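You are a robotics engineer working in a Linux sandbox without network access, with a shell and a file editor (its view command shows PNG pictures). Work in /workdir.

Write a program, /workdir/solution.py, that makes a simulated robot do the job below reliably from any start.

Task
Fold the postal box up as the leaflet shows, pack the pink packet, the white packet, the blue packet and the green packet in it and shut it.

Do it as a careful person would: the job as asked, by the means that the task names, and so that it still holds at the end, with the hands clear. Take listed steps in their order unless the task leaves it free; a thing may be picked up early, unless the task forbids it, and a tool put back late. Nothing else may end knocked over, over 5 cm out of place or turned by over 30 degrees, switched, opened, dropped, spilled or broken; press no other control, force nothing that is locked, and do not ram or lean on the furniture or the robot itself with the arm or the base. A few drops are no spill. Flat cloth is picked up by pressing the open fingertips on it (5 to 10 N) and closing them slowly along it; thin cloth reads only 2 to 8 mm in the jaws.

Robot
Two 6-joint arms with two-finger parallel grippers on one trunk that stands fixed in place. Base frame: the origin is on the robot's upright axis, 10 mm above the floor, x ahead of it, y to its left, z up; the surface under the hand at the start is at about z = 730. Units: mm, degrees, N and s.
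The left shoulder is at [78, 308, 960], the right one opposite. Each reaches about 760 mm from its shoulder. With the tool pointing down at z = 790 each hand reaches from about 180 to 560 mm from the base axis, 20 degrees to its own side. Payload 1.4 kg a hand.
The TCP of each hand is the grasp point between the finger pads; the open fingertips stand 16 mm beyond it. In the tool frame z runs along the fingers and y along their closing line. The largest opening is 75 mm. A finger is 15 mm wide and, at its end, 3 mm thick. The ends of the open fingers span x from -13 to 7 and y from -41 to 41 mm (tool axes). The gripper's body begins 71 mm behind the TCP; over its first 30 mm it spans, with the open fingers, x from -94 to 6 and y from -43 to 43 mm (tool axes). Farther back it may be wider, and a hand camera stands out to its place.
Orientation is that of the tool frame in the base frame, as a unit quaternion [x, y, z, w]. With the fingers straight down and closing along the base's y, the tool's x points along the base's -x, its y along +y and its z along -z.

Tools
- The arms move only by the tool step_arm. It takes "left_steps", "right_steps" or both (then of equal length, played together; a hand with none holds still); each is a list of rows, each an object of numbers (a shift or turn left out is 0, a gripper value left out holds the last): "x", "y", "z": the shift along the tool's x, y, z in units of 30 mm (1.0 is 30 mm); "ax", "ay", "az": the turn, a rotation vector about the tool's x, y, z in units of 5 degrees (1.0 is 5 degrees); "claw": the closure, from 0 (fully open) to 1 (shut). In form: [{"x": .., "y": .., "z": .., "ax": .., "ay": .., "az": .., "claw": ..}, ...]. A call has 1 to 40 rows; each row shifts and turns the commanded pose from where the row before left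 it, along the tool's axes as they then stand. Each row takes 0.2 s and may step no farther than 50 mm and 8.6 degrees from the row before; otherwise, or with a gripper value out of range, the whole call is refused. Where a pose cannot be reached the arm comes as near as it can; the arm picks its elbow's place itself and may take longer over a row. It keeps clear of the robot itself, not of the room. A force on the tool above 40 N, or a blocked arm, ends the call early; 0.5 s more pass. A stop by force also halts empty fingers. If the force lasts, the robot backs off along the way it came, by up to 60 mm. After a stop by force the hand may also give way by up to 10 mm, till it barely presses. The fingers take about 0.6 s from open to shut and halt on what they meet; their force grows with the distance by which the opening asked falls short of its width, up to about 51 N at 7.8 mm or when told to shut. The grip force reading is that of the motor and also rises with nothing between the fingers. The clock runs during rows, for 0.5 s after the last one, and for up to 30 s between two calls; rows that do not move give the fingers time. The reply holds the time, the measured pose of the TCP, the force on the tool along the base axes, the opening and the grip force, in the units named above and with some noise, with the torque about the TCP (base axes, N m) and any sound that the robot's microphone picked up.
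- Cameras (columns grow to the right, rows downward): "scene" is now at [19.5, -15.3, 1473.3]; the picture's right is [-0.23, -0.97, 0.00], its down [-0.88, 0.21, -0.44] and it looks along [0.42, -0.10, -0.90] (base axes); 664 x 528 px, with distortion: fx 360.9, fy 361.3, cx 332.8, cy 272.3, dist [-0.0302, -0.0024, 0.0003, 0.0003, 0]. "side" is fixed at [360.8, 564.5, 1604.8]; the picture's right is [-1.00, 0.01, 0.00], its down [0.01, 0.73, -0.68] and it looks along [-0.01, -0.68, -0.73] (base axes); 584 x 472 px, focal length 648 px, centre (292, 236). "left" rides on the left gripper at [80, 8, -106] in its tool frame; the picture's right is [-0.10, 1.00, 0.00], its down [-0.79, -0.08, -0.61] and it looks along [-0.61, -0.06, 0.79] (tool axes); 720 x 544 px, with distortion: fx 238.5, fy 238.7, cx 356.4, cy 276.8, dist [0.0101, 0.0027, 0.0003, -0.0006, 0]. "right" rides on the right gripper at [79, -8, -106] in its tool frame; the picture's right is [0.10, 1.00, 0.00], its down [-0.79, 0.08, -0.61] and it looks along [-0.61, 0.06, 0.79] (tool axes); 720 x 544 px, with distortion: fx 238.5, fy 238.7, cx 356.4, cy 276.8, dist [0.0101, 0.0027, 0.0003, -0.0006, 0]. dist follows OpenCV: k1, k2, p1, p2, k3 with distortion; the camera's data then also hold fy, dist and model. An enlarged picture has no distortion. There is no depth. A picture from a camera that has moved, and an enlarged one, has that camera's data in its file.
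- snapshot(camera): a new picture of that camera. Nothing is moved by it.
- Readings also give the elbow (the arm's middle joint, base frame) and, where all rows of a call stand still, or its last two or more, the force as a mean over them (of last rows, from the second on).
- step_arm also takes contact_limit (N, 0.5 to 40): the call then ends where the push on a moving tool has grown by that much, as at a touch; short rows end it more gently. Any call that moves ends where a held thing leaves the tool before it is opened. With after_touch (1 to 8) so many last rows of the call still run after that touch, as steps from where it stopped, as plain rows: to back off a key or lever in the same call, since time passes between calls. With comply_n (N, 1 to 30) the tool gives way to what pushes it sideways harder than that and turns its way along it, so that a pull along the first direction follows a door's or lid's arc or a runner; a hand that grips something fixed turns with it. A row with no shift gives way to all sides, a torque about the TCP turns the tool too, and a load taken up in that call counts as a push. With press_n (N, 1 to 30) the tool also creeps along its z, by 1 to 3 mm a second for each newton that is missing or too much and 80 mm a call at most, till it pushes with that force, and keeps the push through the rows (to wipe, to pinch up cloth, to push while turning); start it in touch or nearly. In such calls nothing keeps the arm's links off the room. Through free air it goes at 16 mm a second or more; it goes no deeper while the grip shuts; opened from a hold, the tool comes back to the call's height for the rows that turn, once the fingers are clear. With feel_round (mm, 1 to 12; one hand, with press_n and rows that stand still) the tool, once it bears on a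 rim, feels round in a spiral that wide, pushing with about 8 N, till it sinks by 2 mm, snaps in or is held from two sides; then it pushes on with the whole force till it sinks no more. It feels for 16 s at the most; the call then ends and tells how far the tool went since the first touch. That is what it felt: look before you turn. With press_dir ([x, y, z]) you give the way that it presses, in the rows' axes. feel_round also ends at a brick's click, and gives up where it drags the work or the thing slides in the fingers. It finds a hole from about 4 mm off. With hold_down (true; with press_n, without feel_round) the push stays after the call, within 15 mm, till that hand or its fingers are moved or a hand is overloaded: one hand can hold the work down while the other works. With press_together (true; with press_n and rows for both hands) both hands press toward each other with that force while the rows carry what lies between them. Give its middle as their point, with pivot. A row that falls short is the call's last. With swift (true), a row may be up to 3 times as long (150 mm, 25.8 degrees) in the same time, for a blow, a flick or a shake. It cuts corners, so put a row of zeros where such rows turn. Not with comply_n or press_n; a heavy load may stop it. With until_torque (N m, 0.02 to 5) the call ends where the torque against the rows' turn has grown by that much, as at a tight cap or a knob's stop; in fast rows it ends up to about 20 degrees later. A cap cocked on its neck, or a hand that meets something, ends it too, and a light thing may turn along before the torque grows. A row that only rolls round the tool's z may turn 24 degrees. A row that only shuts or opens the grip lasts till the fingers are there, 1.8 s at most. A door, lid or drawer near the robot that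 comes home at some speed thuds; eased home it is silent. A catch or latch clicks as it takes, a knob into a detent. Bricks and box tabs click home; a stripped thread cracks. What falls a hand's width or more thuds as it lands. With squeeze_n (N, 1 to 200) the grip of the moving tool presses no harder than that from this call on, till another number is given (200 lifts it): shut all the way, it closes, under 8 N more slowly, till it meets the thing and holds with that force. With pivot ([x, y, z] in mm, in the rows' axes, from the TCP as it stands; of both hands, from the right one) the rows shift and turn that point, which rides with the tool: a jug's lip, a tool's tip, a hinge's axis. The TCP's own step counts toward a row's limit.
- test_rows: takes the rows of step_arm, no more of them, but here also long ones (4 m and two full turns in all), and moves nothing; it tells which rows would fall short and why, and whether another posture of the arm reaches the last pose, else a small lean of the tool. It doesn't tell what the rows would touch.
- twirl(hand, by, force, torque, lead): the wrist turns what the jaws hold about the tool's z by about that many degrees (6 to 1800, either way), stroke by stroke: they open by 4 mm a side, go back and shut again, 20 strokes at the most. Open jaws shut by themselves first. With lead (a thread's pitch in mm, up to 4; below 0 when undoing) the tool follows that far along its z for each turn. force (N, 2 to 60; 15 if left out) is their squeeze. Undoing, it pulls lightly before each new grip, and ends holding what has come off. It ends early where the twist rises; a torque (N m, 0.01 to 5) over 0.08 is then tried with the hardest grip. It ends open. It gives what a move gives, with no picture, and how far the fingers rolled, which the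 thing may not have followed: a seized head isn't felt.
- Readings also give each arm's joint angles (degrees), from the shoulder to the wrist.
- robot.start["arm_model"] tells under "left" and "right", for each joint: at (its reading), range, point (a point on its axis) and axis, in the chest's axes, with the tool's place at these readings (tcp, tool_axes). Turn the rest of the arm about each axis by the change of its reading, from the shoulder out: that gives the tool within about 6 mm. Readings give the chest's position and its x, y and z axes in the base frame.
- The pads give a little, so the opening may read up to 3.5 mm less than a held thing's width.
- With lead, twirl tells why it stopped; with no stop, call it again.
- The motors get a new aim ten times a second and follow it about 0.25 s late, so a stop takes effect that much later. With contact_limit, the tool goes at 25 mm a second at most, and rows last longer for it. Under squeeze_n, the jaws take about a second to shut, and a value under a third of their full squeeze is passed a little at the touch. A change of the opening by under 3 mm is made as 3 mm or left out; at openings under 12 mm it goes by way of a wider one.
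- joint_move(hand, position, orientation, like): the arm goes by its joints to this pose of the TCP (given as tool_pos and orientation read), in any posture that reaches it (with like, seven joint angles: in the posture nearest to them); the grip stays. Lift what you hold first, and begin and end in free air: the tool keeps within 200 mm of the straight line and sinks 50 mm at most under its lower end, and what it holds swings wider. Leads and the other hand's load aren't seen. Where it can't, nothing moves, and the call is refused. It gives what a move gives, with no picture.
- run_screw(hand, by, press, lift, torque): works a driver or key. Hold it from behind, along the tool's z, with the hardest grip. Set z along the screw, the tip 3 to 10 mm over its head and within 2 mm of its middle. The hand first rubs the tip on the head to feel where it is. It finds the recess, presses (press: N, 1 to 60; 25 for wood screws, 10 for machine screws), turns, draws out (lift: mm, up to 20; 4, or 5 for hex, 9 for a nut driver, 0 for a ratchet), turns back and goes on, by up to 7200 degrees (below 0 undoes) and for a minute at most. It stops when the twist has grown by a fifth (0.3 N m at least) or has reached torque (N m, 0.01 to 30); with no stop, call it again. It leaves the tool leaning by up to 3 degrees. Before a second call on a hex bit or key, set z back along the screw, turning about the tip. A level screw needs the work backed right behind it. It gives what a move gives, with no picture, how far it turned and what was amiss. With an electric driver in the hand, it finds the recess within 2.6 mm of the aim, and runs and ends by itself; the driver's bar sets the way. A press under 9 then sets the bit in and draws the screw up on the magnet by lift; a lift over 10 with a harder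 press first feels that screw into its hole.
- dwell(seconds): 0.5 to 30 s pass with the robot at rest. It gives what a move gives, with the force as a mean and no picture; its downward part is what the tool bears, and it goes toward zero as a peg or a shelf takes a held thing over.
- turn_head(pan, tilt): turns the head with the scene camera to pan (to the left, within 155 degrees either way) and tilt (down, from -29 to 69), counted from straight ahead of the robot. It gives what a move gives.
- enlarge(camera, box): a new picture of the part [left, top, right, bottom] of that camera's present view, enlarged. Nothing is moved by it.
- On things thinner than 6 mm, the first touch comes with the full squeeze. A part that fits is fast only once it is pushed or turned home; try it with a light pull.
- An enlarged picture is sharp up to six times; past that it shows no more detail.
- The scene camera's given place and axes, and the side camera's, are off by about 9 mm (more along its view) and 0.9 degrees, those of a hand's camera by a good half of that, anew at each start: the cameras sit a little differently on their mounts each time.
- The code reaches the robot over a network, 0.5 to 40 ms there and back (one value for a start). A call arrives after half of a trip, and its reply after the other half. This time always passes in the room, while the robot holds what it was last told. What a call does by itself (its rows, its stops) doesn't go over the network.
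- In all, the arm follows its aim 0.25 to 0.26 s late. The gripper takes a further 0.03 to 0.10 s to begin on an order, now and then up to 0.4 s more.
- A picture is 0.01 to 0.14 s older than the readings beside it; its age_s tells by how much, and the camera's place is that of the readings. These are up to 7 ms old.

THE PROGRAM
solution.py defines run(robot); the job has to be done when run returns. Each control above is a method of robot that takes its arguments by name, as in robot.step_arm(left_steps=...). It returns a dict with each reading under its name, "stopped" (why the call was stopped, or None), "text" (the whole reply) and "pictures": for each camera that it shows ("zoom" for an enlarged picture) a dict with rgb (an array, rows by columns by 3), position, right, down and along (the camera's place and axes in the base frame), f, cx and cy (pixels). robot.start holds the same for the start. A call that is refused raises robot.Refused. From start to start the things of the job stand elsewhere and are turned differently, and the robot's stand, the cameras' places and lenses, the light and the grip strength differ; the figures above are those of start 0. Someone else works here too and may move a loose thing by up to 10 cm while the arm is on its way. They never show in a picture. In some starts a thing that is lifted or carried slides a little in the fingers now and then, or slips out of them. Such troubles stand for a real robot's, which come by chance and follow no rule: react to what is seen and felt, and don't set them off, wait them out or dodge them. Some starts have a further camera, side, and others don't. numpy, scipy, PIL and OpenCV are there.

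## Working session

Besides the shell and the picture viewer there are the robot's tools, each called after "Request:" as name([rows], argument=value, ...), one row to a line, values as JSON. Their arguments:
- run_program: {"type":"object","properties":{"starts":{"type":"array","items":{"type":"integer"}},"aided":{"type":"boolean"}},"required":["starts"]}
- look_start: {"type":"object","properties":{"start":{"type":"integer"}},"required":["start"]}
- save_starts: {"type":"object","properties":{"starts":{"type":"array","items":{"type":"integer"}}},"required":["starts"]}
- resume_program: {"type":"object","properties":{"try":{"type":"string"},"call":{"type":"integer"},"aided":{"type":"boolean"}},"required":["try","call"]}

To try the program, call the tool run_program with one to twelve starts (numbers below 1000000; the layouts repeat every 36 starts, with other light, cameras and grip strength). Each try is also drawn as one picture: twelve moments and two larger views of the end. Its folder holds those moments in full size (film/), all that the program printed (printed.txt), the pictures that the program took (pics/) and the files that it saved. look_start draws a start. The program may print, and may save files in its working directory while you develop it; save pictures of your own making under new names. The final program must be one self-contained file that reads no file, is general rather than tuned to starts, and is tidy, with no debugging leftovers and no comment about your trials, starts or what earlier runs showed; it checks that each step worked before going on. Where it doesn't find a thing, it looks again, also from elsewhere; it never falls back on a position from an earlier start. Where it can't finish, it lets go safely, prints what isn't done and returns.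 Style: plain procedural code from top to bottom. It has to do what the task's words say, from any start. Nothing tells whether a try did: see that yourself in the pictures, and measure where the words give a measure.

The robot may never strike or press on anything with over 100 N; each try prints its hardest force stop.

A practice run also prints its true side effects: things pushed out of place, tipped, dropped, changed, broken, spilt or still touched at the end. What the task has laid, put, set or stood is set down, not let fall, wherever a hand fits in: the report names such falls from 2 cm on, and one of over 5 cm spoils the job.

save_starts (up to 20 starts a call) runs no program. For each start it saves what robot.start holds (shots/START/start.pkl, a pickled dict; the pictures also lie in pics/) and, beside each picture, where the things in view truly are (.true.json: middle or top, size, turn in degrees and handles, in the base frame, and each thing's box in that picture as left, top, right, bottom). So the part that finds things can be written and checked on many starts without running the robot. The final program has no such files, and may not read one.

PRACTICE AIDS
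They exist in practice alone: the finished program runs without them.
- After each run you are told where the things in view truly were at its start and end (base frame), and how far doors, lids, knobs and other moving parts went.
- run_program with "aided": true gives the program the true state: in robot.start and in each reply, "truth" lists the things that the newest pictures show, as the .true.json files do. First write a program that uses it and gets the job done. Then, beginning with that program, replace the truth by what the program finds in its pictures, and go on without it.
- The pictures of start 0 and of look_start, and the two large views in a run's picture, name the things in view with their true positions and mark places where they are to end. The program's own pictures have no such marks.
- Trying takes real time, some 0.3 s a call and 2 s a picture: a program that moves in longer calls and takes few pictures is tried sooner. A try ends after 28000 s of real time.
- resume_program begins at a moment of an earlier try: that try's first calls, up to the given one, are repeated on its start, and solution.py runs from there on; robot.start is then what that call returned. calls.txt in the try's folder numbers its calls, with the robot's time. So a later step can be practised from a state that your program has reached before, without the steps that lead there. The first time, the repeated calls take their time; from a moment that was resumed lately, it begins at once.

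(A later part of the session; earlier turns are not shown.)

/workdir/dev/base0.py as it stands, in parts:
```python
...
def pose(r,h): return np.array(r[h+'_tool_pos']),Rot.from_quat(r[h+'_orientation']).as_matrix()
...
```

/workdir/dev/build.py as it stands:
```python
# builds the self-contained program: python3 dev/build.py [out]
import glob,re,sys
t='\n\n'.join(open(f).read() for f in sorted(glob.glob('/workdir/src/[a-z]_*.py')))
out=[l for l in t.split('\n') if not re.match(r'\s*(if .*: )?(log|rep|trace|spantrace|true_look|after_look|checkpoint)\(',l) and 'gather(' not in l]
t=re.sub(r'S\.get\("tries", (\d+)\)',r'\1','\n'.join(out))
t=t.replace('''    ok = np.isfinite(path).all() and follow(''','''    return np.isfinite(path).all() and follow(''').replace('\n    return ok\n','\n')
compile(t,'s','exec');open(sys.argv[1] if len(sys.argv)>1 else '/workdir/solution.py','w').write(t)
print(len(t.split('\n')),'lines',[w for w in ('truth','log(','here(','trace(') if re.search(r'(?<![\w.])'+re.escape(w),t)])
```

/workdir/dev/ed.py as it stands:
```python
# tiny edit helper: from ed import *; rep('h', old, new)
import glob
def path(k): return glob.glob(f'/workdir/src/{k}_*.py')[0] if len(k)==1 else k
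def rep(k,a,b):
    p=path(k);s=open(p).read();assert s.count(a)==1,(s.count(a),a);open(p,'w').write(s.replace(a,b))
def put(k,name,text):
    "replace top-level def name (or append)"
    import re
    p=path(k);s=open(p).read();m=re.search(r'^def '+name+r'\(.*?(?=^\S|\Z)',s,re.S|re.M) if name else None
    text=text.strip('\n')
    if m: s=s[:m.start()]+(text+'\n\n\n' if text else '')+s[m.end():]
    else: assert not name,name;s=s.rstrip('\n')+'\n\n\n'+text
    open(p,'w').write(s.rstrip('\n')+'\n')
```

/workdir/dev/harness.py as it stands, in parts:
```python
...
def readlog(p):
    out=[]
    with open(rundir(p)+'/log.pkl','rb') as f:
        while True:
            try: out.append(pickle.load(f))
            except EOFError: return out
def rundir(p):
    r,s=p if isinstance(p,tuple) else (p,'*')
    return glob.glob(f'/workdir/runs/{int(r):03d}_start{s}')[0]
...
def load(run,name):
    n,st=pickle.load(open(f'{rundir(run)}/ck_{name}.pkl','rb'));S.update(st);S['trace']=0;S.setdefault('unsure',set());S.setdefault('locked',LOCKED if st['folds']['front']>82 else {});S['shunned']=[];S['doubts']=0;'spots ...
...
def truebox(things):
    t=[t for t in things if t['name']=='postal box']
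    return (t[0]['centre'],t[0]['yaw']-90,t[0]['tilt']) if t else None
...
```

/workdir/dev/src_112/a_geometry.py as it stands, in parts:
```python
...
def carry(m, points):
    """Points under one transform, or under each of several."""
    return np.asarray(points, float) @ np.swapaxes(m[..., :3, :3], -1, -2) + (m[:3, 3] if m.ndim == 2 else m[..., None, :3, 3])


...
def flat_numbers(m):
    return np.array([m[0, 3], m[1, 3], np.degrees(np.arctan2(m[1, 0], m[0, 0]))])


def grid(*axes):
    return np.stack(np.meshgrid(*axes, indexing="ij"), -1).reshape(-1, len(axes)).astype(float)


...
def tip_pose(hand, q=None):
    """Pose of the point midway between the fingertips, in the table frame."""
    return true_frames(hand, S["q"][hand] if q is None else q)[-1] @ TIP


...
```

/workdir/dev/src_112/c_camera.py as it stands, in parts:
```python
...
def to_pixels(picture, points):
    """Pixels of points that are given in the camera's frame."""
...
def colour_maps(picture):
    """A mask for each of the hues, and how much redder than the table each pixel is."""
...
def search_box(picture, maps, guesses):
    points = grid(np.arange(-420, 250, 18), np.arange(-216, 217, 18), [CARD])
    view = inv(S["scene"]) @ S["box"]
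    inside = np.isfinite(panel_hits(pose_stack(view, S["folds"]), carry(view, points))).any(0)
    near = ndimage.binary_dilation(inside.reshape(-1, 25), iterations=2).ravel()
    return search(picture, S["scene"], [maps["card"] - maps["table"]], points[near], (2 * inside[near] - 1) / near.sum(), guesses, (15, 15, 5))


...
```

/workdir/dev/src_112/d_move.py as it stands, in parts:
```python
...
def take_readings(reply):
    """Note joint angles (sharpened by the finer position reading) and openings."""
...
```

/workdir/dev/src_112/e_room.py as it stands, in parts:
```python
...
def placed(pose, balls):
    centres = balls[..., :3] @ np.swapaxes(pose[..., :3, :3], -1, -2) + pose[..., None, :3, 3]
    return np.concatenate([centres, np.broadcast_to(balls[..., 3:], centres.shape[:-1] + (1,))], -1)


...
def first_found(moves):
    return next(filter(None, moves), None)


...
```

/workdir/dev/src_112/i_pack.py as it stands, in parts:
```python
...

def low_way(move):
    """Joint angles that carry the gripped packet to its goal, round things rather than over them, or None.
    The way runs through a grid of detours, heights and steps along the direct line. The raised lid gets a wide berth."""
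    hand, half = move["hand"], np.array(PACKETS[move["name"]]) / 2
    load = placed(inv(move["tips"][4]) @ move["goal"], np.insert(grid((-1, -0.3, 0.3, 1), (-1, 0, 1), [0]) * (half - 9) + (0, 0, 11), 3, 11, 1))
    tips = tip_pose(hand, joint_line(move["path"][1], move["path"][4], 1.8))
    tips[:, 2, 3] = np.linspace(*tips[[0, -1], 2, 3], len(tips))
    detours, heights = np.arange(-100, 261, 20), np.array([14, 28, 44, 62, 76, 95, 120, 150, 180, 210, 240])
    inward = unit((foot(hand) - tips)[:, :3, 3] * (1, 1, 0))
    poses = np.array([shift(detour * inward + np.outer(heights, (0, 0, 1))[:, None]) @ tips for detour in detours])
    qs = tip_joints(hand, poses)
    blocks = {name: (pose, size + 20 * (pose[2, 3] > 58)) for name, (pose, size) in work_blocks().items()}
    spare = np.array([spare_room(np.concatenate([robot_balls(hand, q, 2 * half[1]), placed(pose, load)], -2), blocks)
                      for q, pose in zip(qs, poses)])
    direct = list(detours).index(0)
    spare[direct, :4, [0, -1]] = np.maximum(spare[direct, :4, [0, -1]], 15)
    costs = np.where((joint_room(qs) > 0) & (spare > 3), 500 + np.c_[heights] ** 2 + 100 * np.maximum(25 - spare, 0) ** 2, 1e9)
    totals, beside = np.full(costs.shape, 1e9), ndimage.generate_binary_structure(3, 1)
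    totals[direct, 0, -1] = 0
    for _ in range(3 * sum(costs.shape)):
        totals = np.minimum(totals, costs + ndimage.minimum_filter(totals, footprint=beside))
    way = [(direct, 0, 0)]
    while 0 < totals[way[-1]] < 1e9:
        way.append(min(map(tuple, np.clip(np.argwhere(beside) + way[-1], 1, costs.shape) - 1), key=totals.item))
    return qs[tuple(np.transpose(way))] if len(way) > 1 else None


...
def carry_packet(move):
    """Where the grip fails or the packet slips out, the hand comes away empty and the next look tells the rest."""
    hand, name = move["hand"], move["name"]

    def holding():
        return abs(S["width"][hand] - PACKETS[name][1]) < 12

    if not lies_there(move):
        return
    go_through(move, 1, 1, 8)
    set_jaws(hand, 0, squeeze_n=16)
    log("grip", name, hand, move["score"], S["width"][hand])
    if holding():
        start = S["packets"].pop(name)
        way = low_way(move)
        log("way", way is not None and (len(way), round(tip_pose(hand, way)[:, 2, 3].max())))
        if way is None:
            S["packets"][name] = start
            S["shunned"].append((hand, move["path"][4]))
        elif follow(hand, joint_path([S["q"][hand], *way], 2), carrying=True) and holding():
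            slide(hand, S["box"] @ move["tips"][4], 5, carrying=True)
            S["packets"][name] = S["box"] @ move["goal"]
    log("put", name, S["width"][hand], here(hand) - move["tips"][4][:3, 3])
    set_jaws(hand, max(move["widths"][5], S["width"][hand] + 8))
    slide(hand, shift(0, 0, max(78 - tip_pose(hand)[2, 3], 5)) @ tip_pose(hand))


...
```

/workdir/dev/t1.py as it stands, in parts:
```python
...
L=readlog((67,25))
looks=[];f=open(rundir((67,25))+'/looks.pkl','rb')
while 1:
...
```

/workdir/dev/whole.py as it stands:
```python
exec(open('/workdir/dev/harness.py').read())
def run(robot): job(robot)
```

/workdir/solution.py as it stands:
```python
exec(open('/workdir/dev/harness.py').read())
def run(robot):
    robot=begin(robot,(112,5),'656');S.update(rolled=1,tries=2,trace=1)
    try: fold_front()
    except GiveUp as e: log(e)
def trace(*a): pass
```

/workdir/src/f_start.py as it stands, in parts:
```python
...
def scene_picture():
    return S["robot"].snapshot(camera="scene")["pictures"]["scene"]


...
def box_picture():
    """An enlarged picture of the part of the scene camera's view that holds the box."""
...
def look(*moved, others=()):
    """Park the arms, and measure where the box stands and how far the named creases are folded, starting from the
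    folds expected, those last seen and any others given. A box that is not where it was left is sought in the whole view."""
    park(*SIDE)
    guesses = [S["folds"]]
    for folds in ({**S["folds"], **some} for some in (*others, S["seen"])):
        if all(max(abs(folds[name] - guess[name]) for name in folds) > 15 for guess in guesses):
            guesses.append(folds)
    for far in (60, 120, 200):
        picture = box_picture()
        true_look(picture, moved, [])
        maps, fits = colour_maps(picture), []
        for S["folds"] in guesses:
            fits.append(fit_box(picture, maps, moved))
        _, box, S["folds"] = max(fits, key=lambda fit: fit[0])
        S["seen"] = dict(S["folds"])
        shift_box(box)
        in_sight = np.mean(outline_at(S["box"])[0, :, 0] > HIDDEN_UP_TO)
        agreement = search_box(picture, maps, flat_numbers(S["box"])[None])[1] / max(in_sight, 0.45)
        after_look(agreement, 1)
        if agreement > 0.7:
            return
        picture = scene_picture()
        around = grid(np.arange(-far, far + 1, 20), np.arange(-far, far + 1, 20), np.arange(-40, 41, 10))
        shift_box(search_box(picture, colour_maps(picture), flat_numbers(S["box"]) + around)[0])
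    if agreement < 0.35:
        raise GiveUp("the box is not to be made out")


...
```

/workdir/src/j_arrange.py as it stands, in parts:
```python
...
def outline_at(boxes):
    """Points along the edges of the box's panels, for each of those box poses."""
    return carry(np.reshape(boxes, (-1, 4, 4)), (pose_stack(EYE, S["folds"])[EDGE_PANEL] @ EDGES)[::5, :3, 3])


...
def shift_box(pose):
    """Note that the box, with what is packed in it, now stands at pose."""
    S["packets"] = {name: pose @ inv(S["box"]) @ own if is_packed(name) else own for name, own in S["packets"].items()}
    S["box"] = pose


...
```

View /tmp/a.png

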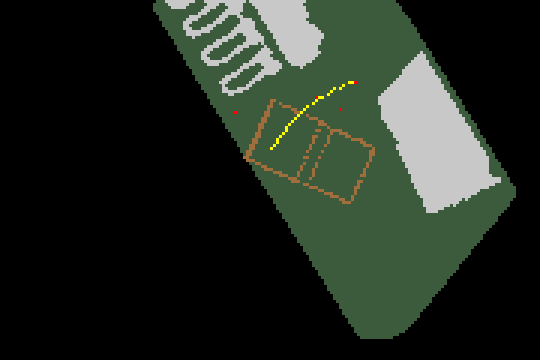

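```bash
cd /workdir/dev && cat > e_.py <<'E'
from ed import *
rep('i','def low_way(move):','def low_way(move, berth):')
rep('i','The raised lid gets a wide berth."""','The raised lid gets that berth."""')
rep('i','size + 20 * (pose[2, 3] > 58)','size + berth * (pose[2, 3] > 58)')
rep('i','return qs[tuple(np.transpose(way))] if','return [qs[cell] for cell in way] if')
rep('i','way = low_way(move)\n','way = first_found(low_way(move, berth) for berth in (20, 9, 0))\n')
rep('i','round(tip_pose(hand, way)','round(tip_pose(hand, np.array(way))')
E
python3 e_.py; sed -n '/DONE 7/,$p' ../runs/112_start35/o.txt | cut -c1-130 | head -30; cat > q_.py <<'E'
from t_pk import *
d=rundir((112,35));f=open(d+'/looks.pkl','rb');L=[]
while 1:
    try: L.append(pickle.load(f))
    except EOFError: break
ims=[]
for l in L:
    if 1055<l['n']<1100:
        load((112,35),str(l['n']));im=l['picture']['rgb'].copy()
        for B,col in ((S['box'],(255,0,0)),(l['truebox'],(0,255,255))):
            for p in to_pixels(l['picture'],carry(inv(S['scene']),outline_at(B)[0])): cv2.circle(im,tuple(p.astype(int).tolist()),1,col,-1)
        cv2.putText(im,str(l['n']),(5,20),0,.6,(255,255,255),1);ims.append(im)
print(len(ims));cv2.imwrite('/tmp/a.png',np.hstack(ims[:3])[...,::-1])
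E
python3 q_.py
```

```text
[1063] DONE 7 fold the back wall up 2804
[1064] look [373.  55.  84.] err [ 0.5 -1.1  0.1] 0.94 1.00 back 27/29
[1068] there pink [ 2.3  0.2 -5.7] 
[1070] grip pink left 58.8 43.8
[1070] way (44, 65)
[1074] put pink 43.6 [1.4 0.2 9.4]
[1078] look [258. -13. 102.] err [ -2.1 -31.  -10.4] 0.98 1.00 back 34/31 lid 8/-2 flap 49/55 RW 81/91 LBE 93/89 LW 99/92
[1079] place [450.  10.  78.] -103.8 70 overhang -84.9
[1082] there pink [ 1.8  1.4 -0.3] 
[1084] grip pink left 9.5 43.7
[1084] way (14, 65)
[1086] put pink 43.4 [-1.7  4.1 12.2]
[1090] look [243. -10. 111.] err [ 0.2 -0.  -0.8] 1.15 1.00 back 29/30 lid 5/-2 flap 50/55 LW 97/92
[1092] look [244. -10. 111.] err [ 0.5 -0.8 -1. ] 1.15 1.00 back 29/30 lid 4/-2 LW 96/92
[1093] place [470. -50.  60.] 43.0 2 overhang -148.7
[1094] tow [243.6  -9.9 110.7] ('right', array([470., -50.,  60.]), 27) []
[1104] look [468. -47.  60.] err [-0.6 -0.3  0. ] 0.92 1.00 LS 89/90
[1107] there white [ 1.3 -0.8 -0.8] 
[1109] grip white left 57.8 41.5
[1109] way (29, 66)
[1111] put white 41.5 [-1.3 -0.   1.9]
[1115] look [468. -46.  60.] err [-0.1  0.6 -0. ] 0.90 1.00 back 30/30
[1117] look [468. -46.  60.] err [-0.4  0.3  0. ] 0.90 1.00 back 29/30
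[1121] there blue [-1.1 -2.6 -1.2] 
[1123] grip blue left 37.7 46.4
[1123] way (34, 74)
[1126] put blue 46.4 [-1.5 -1.4  2.9]
[1130] look [468. -46.  60.] err [-0.6  0.7 -0. ] 0.83 1.00 back 31/30
[1132] look [468. -46.  60.] err [-0.3  0.2 -0. ] 0.88 1.00 back 29/30
[1133] place [468.2 -46.2  59.7] -102.0 70 overhang -148.7
5
```

View /tmp/a.png

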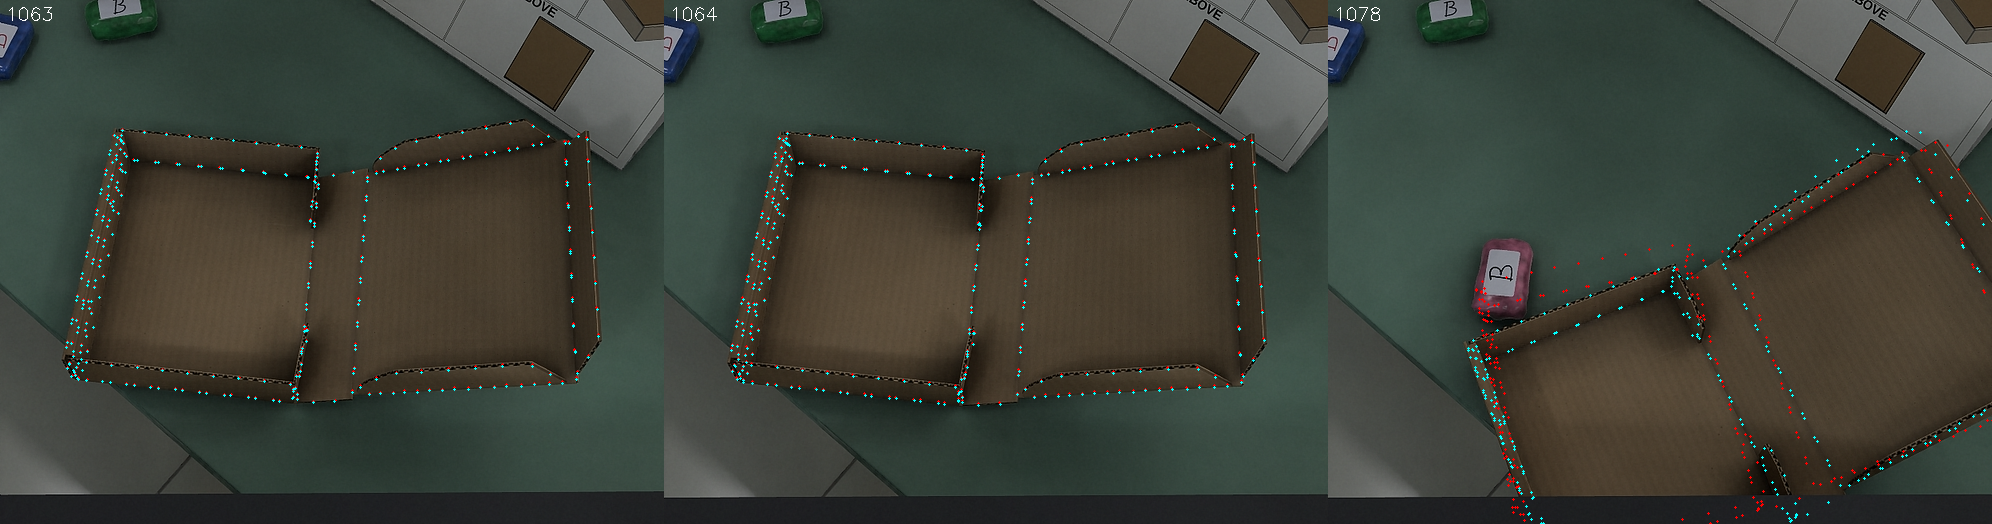

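```bash
cd /workdir/dev && cat > q_.py <<'E'
from t_pk import *
r=(112,35);load(r,'1064')
for n,c,k,rp in readlog(r):
    if 1068<=n<=1088:
        if 'left_tool_pos' in rp: take_readings(rp)
        t=[x for x in rp.get('truth') or [] if x['name']=='packet' and abs(max(x['size'])-70)<1]
        print(n,c,len(k.get('left_steps',[])),tip_pose('left')[:3,3],S['width']['left'],t and (np.array(t[0]['centre'])-(0,0,S['table_z']),t[0].get('tilt')),truebox(rp.get('truth') or []))
E
python3 q_.py; cd ..; grep -h " put " runs/1[01]*/o.txt | awk '{print $4, $NF, $(NF-1)}' | tr -d '[]' | awk '{z=($2==""?$3:$2); printf "%s/%s ", $1, z}' | fold -w 200
```

```text
1068 snapshot 0 [243.8 492.5 318.3] 0.0 (array([567. , 351. ,  19.7]), 0) ([378.0, 58.0, 733.0], 83.0, 0)
1069 step_arm 6 [559.7 350.6   1.6] 75.0 (array([567. , 351. ,  19.7]), 0) ([378.0, 58.0, 733.0], 83.0, 0)
1070 step_arm 2 [559.6 350.    1.5] 43.8 (array([568. , 351. ,  19.7]), 0) ([378.0, 58.0, 733.0], 83.0, 0)
1071 step_arm 40 [523.8 170.8  60.2] 43.7 (array([530. , 173. ,  77.7]), 0) ([378.0, 58.0, 733.0], 83.0, 0)
1072 step_arm 40 [355.1  70.2  15.1] 43.6 (array([392. ,  71. ,  20.7]), 3) ([253.0, -10.0, 733.0], -253.0, 0)
1073 step_arm 5 [333.7  85.8  14.8] 43.6 (array([370. ,  86. ,  20.7]), 2) ([239.0, -12.0, 733.0], -249.0, 0)
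1074 step_arm 3 [333.3  85.2  11.9] 43.6 (array([370. ,  85. ,  19.7]), 2) ([238.0, -13.0, 733.0], -249.0, 0)
1075 step_arm 2 [331.2  85.2   2. ] 58.4 (array([370. ,  85. ,  19.7]), 0) ([233.0, -18.0, 733.0], -248.0, 0)
1076 step_arm 8 [331.7  85.2  77.9] 58.5 (array([370. ,  85. ,  19.7]), 0) ([233.0, -18.0, 733.0], -248.0, 0)
1077 step_arm 16 [244.3 493.3 316.6] 58.5 (array([370. ,  85. ,  19.7]), 0) ([233.0, -18.0, 733.0], -248.0, 0)
1078 enlarge 0 [244.3 493.3 316.6] 58.5 (array([370. ,  85. ,  19.7]), 0) ([233.0, -18.0, 733.0], -248.0, 0)
1079 snapshot 0 [244.3 493.3 316.6] 58.5 (array([370. ,  85. ,  19.7]), 0) ([233.0, -18.0, 733.0], -248.0, 0)
1080 step_arm 2 [244.2 493.3 316.5] 75.0 (array([370. ,  85. ,  19.7]), 0) ([233.0, -18.0, 733.0], -248.0, 0)
1081 step_arm 16 [363.4  77.3  45.3] 75.0 (array([370. ,  85. ,  19.7]), 0) ([233.0, -18.0, 733.0], -248.0, 0)
1082 snapshot 0 [363.4  77.3  45.3] 75.0 (array([370. ,  85. ,  19.7]), 0) ([233.0, -18.0, 733.0], -248.0, 0)
1083 step_arm 6 [363.9  78.1   1.8] 75.0 (array([370. ,  85. ,  19.7]), 0) ([233.0, -18.0, 733.0], -248.0, 0)
1084 step_arm 2 [363.4  78.6   1.8] 43.7 (array([371. ,  81. ,  19.7]), 0) ([233.0, -18.0, 733.0], -248.0, 0)
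1085 step_arm 16 [295.2  15.7  29.8] 43.6 (array([301. ,  20. ,  52.7]), 30) ([237.0, -15.0, 733.0], -249.0, 0)
1086 step_arm 3 [292.9  17.7  14.7] 43.4 (array([298. ,  21. ,  37.7]), 30) ([240.0, -14.0, 739.0], -249.0, 3)
1087 step_arm 2 [290.6  19.3   7.4] 58.4 (array([303. ,  23. ,  24.7]), 3) ([246.0, -7.0, 738.0], -249.0, 3)
1088 step_arm 8 [289.3  18.3  77.4] 58.4 (array([305. ,  24. ,  22.7]), 0) ([248.0, -6.0, 733.0], -249.0, 0)
41.8/5.5 43.8/8. 23.0/6.8 41.8/6.8 45.8/6.8 42.0/6.8 43.7/8. 46.8/14.4 41.8/14.4 43.4/15.5 41.8/6.8 49.9/13.1 42.5/6.8 41.8/8. 41.8/6.8 45.9/6.8 43.7/8. 41.8/4. 46.6/13.1 42.1/8. 41.8/6.8 45.8/6.8 42.
6/13.1 41.7/6.8 46.6/14.4 0.0/15.5 42.5/15.5 45.7/6.8 0.0/15.5 42.2/13.1 41.8/5.5 46.6/15.5 46.4/13.1 43.1/10.3 41.6/0.3 45.6/-0.8 43.6/2.8 41.5/3.7 46.3/3.1 41.5/2. 41.6/0.2 45.6/0.2 44.4/3.4 41.6/3.
 0.0/50.3 45.6/3.6 42.0/1.8 42.1/0. 41.6/1.2 29.2/8. 45.7/0.1 42.5/-1.1 43.6/-1.1 42.1/3. 45.4/4.8 41.4/3.3 41.5/-1.3 42.6/-1.6 41.6/-0.1 44.1/-0.4 43.5/1.3 41.6/2.2 46.6/1. 41.8/2.8 43.7/2.9 41.4/2.4
 0.0/-2.1 47.1/3.3 41.4/2.4 43.7/-0.9 46.4/-0.5 41.6/0. 41.6/0.1 43.9/2.5 22.8/8.2 41.9/0.6 45.6/2.2 41.6/1.2 42.1/-0.1 41.6/1.8 46.8/0.2 43.7/0.3 43.5/3.1 41.4/3.2 45.6/3.3 41.6/1.4 0.0/-0.5 42.1/-1.
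 45.7/-0.6 43.6/0.7 41.4/2.9 46.4/3.1 41.8/3. 41.5/-0.6 43.5/4.8 41.5/1.9 46.5/3.1 44.8/0.7 43.5/-1.1 43.5/-0.3 42.2/-3.2 41.9/-2.3 48.0/1.2 43.7/2.8 42.2/-0.9 46.4/1.4 41.8/-0.7 41.8/-0.7 41.8/0.4 44
.3/1.5 43.6/1.1 42.8/0.7 41.8/1.1 47.9/1.6 41.8/1.9 42.0/-0.1 45.6/1.2 43.3/5.4 42.0/3.9 46.4/1.3 41.8/0.6 41.6/1.4 41.5/-0.6 41.7/16.8 48.1/-1.8 43.3/-3.4 45.6/-1.2 43.6/2.5 42.2/-0.1 43.5/1. 41.4/5.
4 46.0/2.7 41.6/2.1 41.6/-0.2 45.8/-0.9 43.8/2.3 41.3/15.6 41.6/-0.1 41.6/-0.3 46.4/-1.7 41.6/-1.6 43.3/-0.6 43.6/1.5 43.6/0.3 43.6/1.2 42.7/0. 0.0/46.1 0.0/45.2 46.4/1.8 41.8/1.4 41.6/-0. 47.7/0.6 43
.2/-0.9 43.8/1.6 41.6/2.5 46.4/1.2 43.2/1.2 43.9/3. 41.5/0.8 41.5/4.6 46.2/2. 41.8/1.6 41.3/11. 43.7/0.7 41.7/1.8 48.0/2.2 41.3/-0.7 41.2/11.3 44.6/3.1 41.6/2.9 46.4/1.2 41.6/0.6 45.5/-0.2 41.6/-0.5 4
6.3/-3.6 42.4/4.1 42.4/1.3 45.5/-0.2 41.6/2.6 41.6/-1.7 43.2/10.8 0.6/-4.2 41.9/0.7 46.4/2.1 41.5/0.5 43.5/1.1 43.5/1.2 41.5/2.1 22.9/10. 46.4/0.9 41.5/1.7 42.5/-1.5 43.5/1.4 17.0/12.7 41.5/4.6 45.6/1
.7 41.5/3. 46.7/-1.5 41.4/1.1 43.0/2.5 43.4/-0.3 43.5/-1.6 41.9/3.1 41.4/-0.3 41.6/-0.6 47.3/-0.8 43.3/-1.8 44.4/0.6 41.6/0.8 46.2/1.8 41.1/2.2 41.6/1. 43.2/-3. 41.6/1.7 46.4/-5.9 43.6/2.8 0.0/51.8 0.
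0/85.3 41.6/2.5 46.4/2.2 42.0/1.3 41.6/-0.1 43.8/-1.9 45.8/-1.2 43.8/1.2 41.6/4. 46.7/1.1 41.6/2.5 41.6/1.8 41.6/-0.6 46.8/-0.2 43.5/-5.6 43.7/-0.8 43.6/-0.6 43.5/-1.8 43.2/-0.7 43.9/-0.7 43.6/-0.6 43
.6/-0.7 43.5/3.3 41.7/2.3 46.5/1. 41.7/2.2 41.3/-0. 44.1/1.8 42.1/2.5 46.0/-4. 45.6/1.4 41.7/-0.3 41.7/1.9 43.8/1.2 41.9/-0.5 46.4/-1.8 45.4/0.8 42.6/-4.4 41.6/1.1 43.5/0.3 45.6/-2.5 45.8/0.3 43.7/2.5
 42.0/0.6 45.6/2.3 41.6/1.3 40.9/2.9 41.6/0.5 43.8/-2. 0.0/81.9 43.8/4.3 41.6/3.5 46.5/2.9 41.3/5.1 45.8/-1.6 41.2/4.1 41.7/-1.6 43.6/1.9 43.2/2.6 46.4/0.3 42.4/1.9 45.8/-2.4 43.8/-0.7 41.6/1.7 45.5/-
0.2 41.8/-0.4 41.5/-0.9 43.6/9.4 43.4/12.2 41.5/1.9 46.4/2.9 41.7/-2.5 41.7/3.1 43.5/2.2 43.5/5.9 
```

```bash
cd /workdir; grep -H " put " runs/1[01]*/o.txt | tr -d '[]' | awk '$4<35 || $NF>9' | cut -c6-; cat runs/112_start35/printed.txt | head; grep -H -B1 -A1 thud runs/1[01]*/o.txt | cut -c6-150 | head -40
```

```text
103_start60/o.txt:248 put white 23.0 299.8 -36.   69.9  303.  -269.3    6.8
103_start60/o.txt:506 put blue 46.8  132.5 -176.9   11.7  133.1 -179.7   14.4
103_start60/o.txt:518 put green 41.8  117.8 -281.8   10.   119.8 -283.1   14.4
103_start60/o.txt:1102 put pink 43.4 -43.8  34.3  16.4 -44.2  35.6  15.5
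103_start60/o.txt:1128 put blue 49.9  23.4 -54.1  12.6  23.5 -51.5  13.1
103_start76/o.txt:1192 put blue 46.6  23.3 -49.1  15.   23.5 -51.5  13.1
106_start114/o.txt:188 put white 42.6 430.9 112.9  10.7 432.3 111.2  13.1
106_start114/o.txt:401 put blue 46.6  268.9 -204.4   12.8  268.8 -206.2   14.4
106_start116/o.txt:352 put white 0.0 224.  -51.8  25.7 -325.  -329.    15.5
106_start116/o.txt:366 put white 42.5 -325.3 -325.6   12.6 -325.  -329.    15.5
106_start117/o.txt:361 put white 0.0 -295.3 -347.3  100.3 -293.8 -350.1   15.5
106_start121/o.txt:187 put green 42.2 -401.3 -264.7   10.3 -403.  -268.4   13.1
106_start121/o.txt:404 put blue 46.6 118.2 164.6  13.3 117.7 161.5  15.5
106_start121/o.txt:469 put blue 46.4 -473.2 -438.5   11.  -472.1 -439.3   13.1
108_start110/o.txt:427 put pink 43.1   3.3 -11.3  10.3
108_start112/o.txt:1049 put blue 0.0 -570.1  -68.4   50.3
108_start116/o.txt:354 put white 29.2 548.4 268.6   8. 
108_start122/o.txt:1048 put blue 0.0  137.4 -247.1   -2.1
109_start110/o.txt:985 put white 22.8  256.8 -249.4    8.2
109_start116/o.txt:354 put white 0.0 542.8 261.4  -0.5
109_start177/o.txt:325 put green 41.7 -2.4  2.  16.8
110_start176/o.txt:1077 put white 41.3 -16.6  -9.2  15.6
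110_start223/o.txt:1141 put blue 0.0 -667.4  -16.9   46.1
110_start223/o.txt:1151 put blue 0.0 -668.1  -14.9   45.2
110_start233/o.txt:317 put white 41.3  1.5  3.3 11. 
110_start234/o.txt:469 put white 41.2 -0.9  0.5 11.3
110_start236/o.txt:1108 put pink 43.2 -1.  -5.3 10.8
110_start236/o.txt:1118 put white 0.6 338.1 -42.6  -4.2
110_start238/o.txt:1022 put blue 22.9 -105.7 -185.3   10. 
110_start244/o.txt:1015 put white 17.0 131.3 124.2  12.7
112_start16/o.txt:997 put white 0.0 -653.  -184.1   51.8
112_start16/o.txt:1010 put white 0.0 -564.9 -146.8   85.3
112_start30/o.txt:933 put pink 0.0 -707.  -200.    81.9
112_start35/o.txt:1074 put pink 43.6 1.4 0.2 9.4
112_start35/o.txt:1086 put pink 43.4 -1.7  4.1 12.2
106_start117/o.txt-[358] grip white right 22.2 44.0
106_start117/o.txt:[360] TEXT heard: thud
106_start117/o.txt-[360] STOPPED stopped in row 17 (right hand): the held thing left the tool; the commanded pose is now the measured one
```

```bash
cd /workdir/dev && cat > e_.py <<'E'
from ed import *
rep('i','''The raised lid gets that berth."""''','''The raised lid gets that berth,
    and the packet counts as hanging 16 mm too low, since it may slide in the fingers."""''')
rep('i','(half - 9) + (0, 0, 11), 3, 11, 1))','(half - 9) - (0, 0, 5), 3, 11, 1))')
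rep('i','placed(pose, load)], -2), blocks)','placed(pose, load)], -2), blocks, ("table", "floor"))')
rep('f','''    for far in (60, 120, 200):
        picture = box_picture()
''','''    for far in (0, 60, 120, 200):
        if far:
            picture = scene_picture()
            around = grid(np.arange(-far, far + 1, 20), np.arange(-far, far + 1, 20), np.arange(-40, 41, 10))
            shift_box(search_box(picture, colour_maps(picture), flat_numbers(S["box"]) + around)[0])
        picture = box_picture()
''')
rep('f','''        shift_box(box)
        in_sight''','''        strayed = norm(flat_numbers(inv(S["box"]) @ box) * (1, 1, 3))
        shift_box(box)
        in_sight''')
rep('f','''        if agreement > 0.7:
            return
        picture = scene_picture()
        around = grid(np.arange(-far, far + 1, 20), np.arange(-far, far + 1, 20), np.arange(-40, 41, 10))
        shift_box(search_box(picture, colour_maps(picture), flat_numbers(S["box"]) + around)[0])
''','''        if agreement > 0.7 and strayed < 35:
            return
''')
E
python3 e_.py; cat dry.py; cd ..; cp dev/whole.py solution.py; time dev/dryall 16 30 33 24
```

```text
# dry run against a kinematic stand-in: dry.py [nchars] runs solution.py; dry.py L 3 4 5 runs the job on layouts
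import os,sys,time
src=open('/workdir/solution.py').read()
exec(src);exec(open('/workdir/dev/fakesurvey.py').read())
class Fake:
    Refused=RuntimeError
    start={'truth':[]}
    def __init__(s): s.p=None;s.sq=200
    def rep(s):
        if s.p is None: s.p={h:foot(h)@arm_frames(h,S['q'][h])[-1] for h in SIDE};s.w=dict(S['width'])
        r={'stopped':None,'text':'','truth':[],'pictures':{}}
        for h in SIDE:
            q=arm_joints(h,inv(foot(h))@s.p[h]);assert np.isfinite(q).all(),'unreachable'
            r.update({h+'_tool_pos':s.p[h][:3,3],h+'_orientation':Rotation.from_matrix(s.p[h][:3,:3]).as_quat(),h+'_joint angles':np.insert(q,2,0),h+'_width':s.w[h],h+'_finger_force':0,h+'_ft_force':np.zeros(3)})
        return r
    def step_arm(s,**k):
        s.rep()
        for h in SIDE:
            rows=k.get(h+'_steps') or []
            assert len(rows)<=40
            for r in rows:
                if 'squeeze_n' in k: s.sq=k['squeeze_n']
                if 'claw' in r: s.w[h]=max(75*(1-r['claw']),42 if s.sq==16 else 2.3)
            if rows: s.p[h]=foot(h)@arm_frames(h,S['want'][h])[-1]
        return s.rep()
    def __getattr__(s,n): return lambda **k:s.rep()
def look(*a,others=()):
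    park(*SIDE)
    if LOCKED in others: S['folds'].update(LOCKED)
def look_at_packets(): park(*SIDE)
def calibrate(h): return True
def lies_there(m): park(OTHER[m['hand']]);begin_move(m);return True
def seat_tabs(*a): S['clicks']=2
_bt=bear_through
def bear_through(*a,**k): return _bt(*a,**k) or bool(k.get('sinking'))
_dp=draw_packet
def draw_packet(m): _dp(m);S['packets'][m['name']]=shift((S['box']@(m['tips'][-2]-m['tips'][2]))[:3,3])@S['packets'][m['name']]
def survey(robot): fake_survey(LAYOUT);mkspots();S["locked"]={}
LAYOUT=int(os.environ.get('FROM',26))
if sys.argv[1:2]==['L']:
    for LAYOUT in map(int,sys.argv[2:]):
        os.makedirs(f'/tmp/dry/{LAYOUT}',exist_ok=True);os.chdir(f'/tmp/dry/{LAYOUT}');t=time.time();S.clear()
        job(Fake());o=open('o.txt').read().split('\n')
        sc=[(float(l.split()[3]),l.split()[1]) for l in o if l.split()[1:2] and l.split()[1] in('lift','nip','push','lead','roll','shut')]
        print(LAYOUT,round(time.time()-t),'s',*[f"{k} {sum(' '+k+' ' in l for l in o)}" for k in('place','tow','aside','draw')],'low',*[f'{k}{v:.0f}' for v,k in sorted(sc)[:3]],'|',o[-3][:60] if 'GIVEUP' in o[-3] else 'ok',[l.split()[2] for l in o if 'DONE' in l][-1:],flush=True)
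else:
    os.makedirs('/tmp/dry',exist_ok=True);os.chdir('/tmp/dry');t=time.time()
    try: run(Fake())
    finally: print(open('o.txt').read()[-int(sys.argv[1]) if len(sys.argv)>1 else -1500:],'dry time',round(time.time()-t,1))
16 75 s place 8 tow 6 aside 1 draw 1 low push13 lead17 lead24 | ok ['9']
24 107 s place 9 tow 9 aside 5 draw 0 low push19 lead26 push32 | ok ['9']
30 134 s place 7 tow 6 aside 3 draw 0 low lead24 roll24 push25 | ok ['9']
33 107 s place 6 tow 6 aside 6 draw 0 low push7 push20 lead26 | ok ['9']
real	4m2.324s
user	6m42.417s
sys	0m17.036s
```

```bash
cd /workdir; grep -n "map_table" dev/fakesurvey.py; python3 dev/build.py && python3 -m pyflakes solution.py 2>&1 | head; grep -n 'S\.get\|S\["robot"\]\.folds\|\.n\b' solution.py; rm -rf dev/src_115; cp -r src dev/src_115
```

```text
13:    print(s,f'{a[1]:.2f} {b[1]:.2f} {norm((a[0]-b[0])[:3,3]):.0f}',end=' | ');map_table(max(a,b,key=lambda x:x[1])[0],p)
2309 lines []
python3.13: No module named pyflakes
507:    S["clicks"] = S.get("clicks", 0) + reply["text"].count("click")
```

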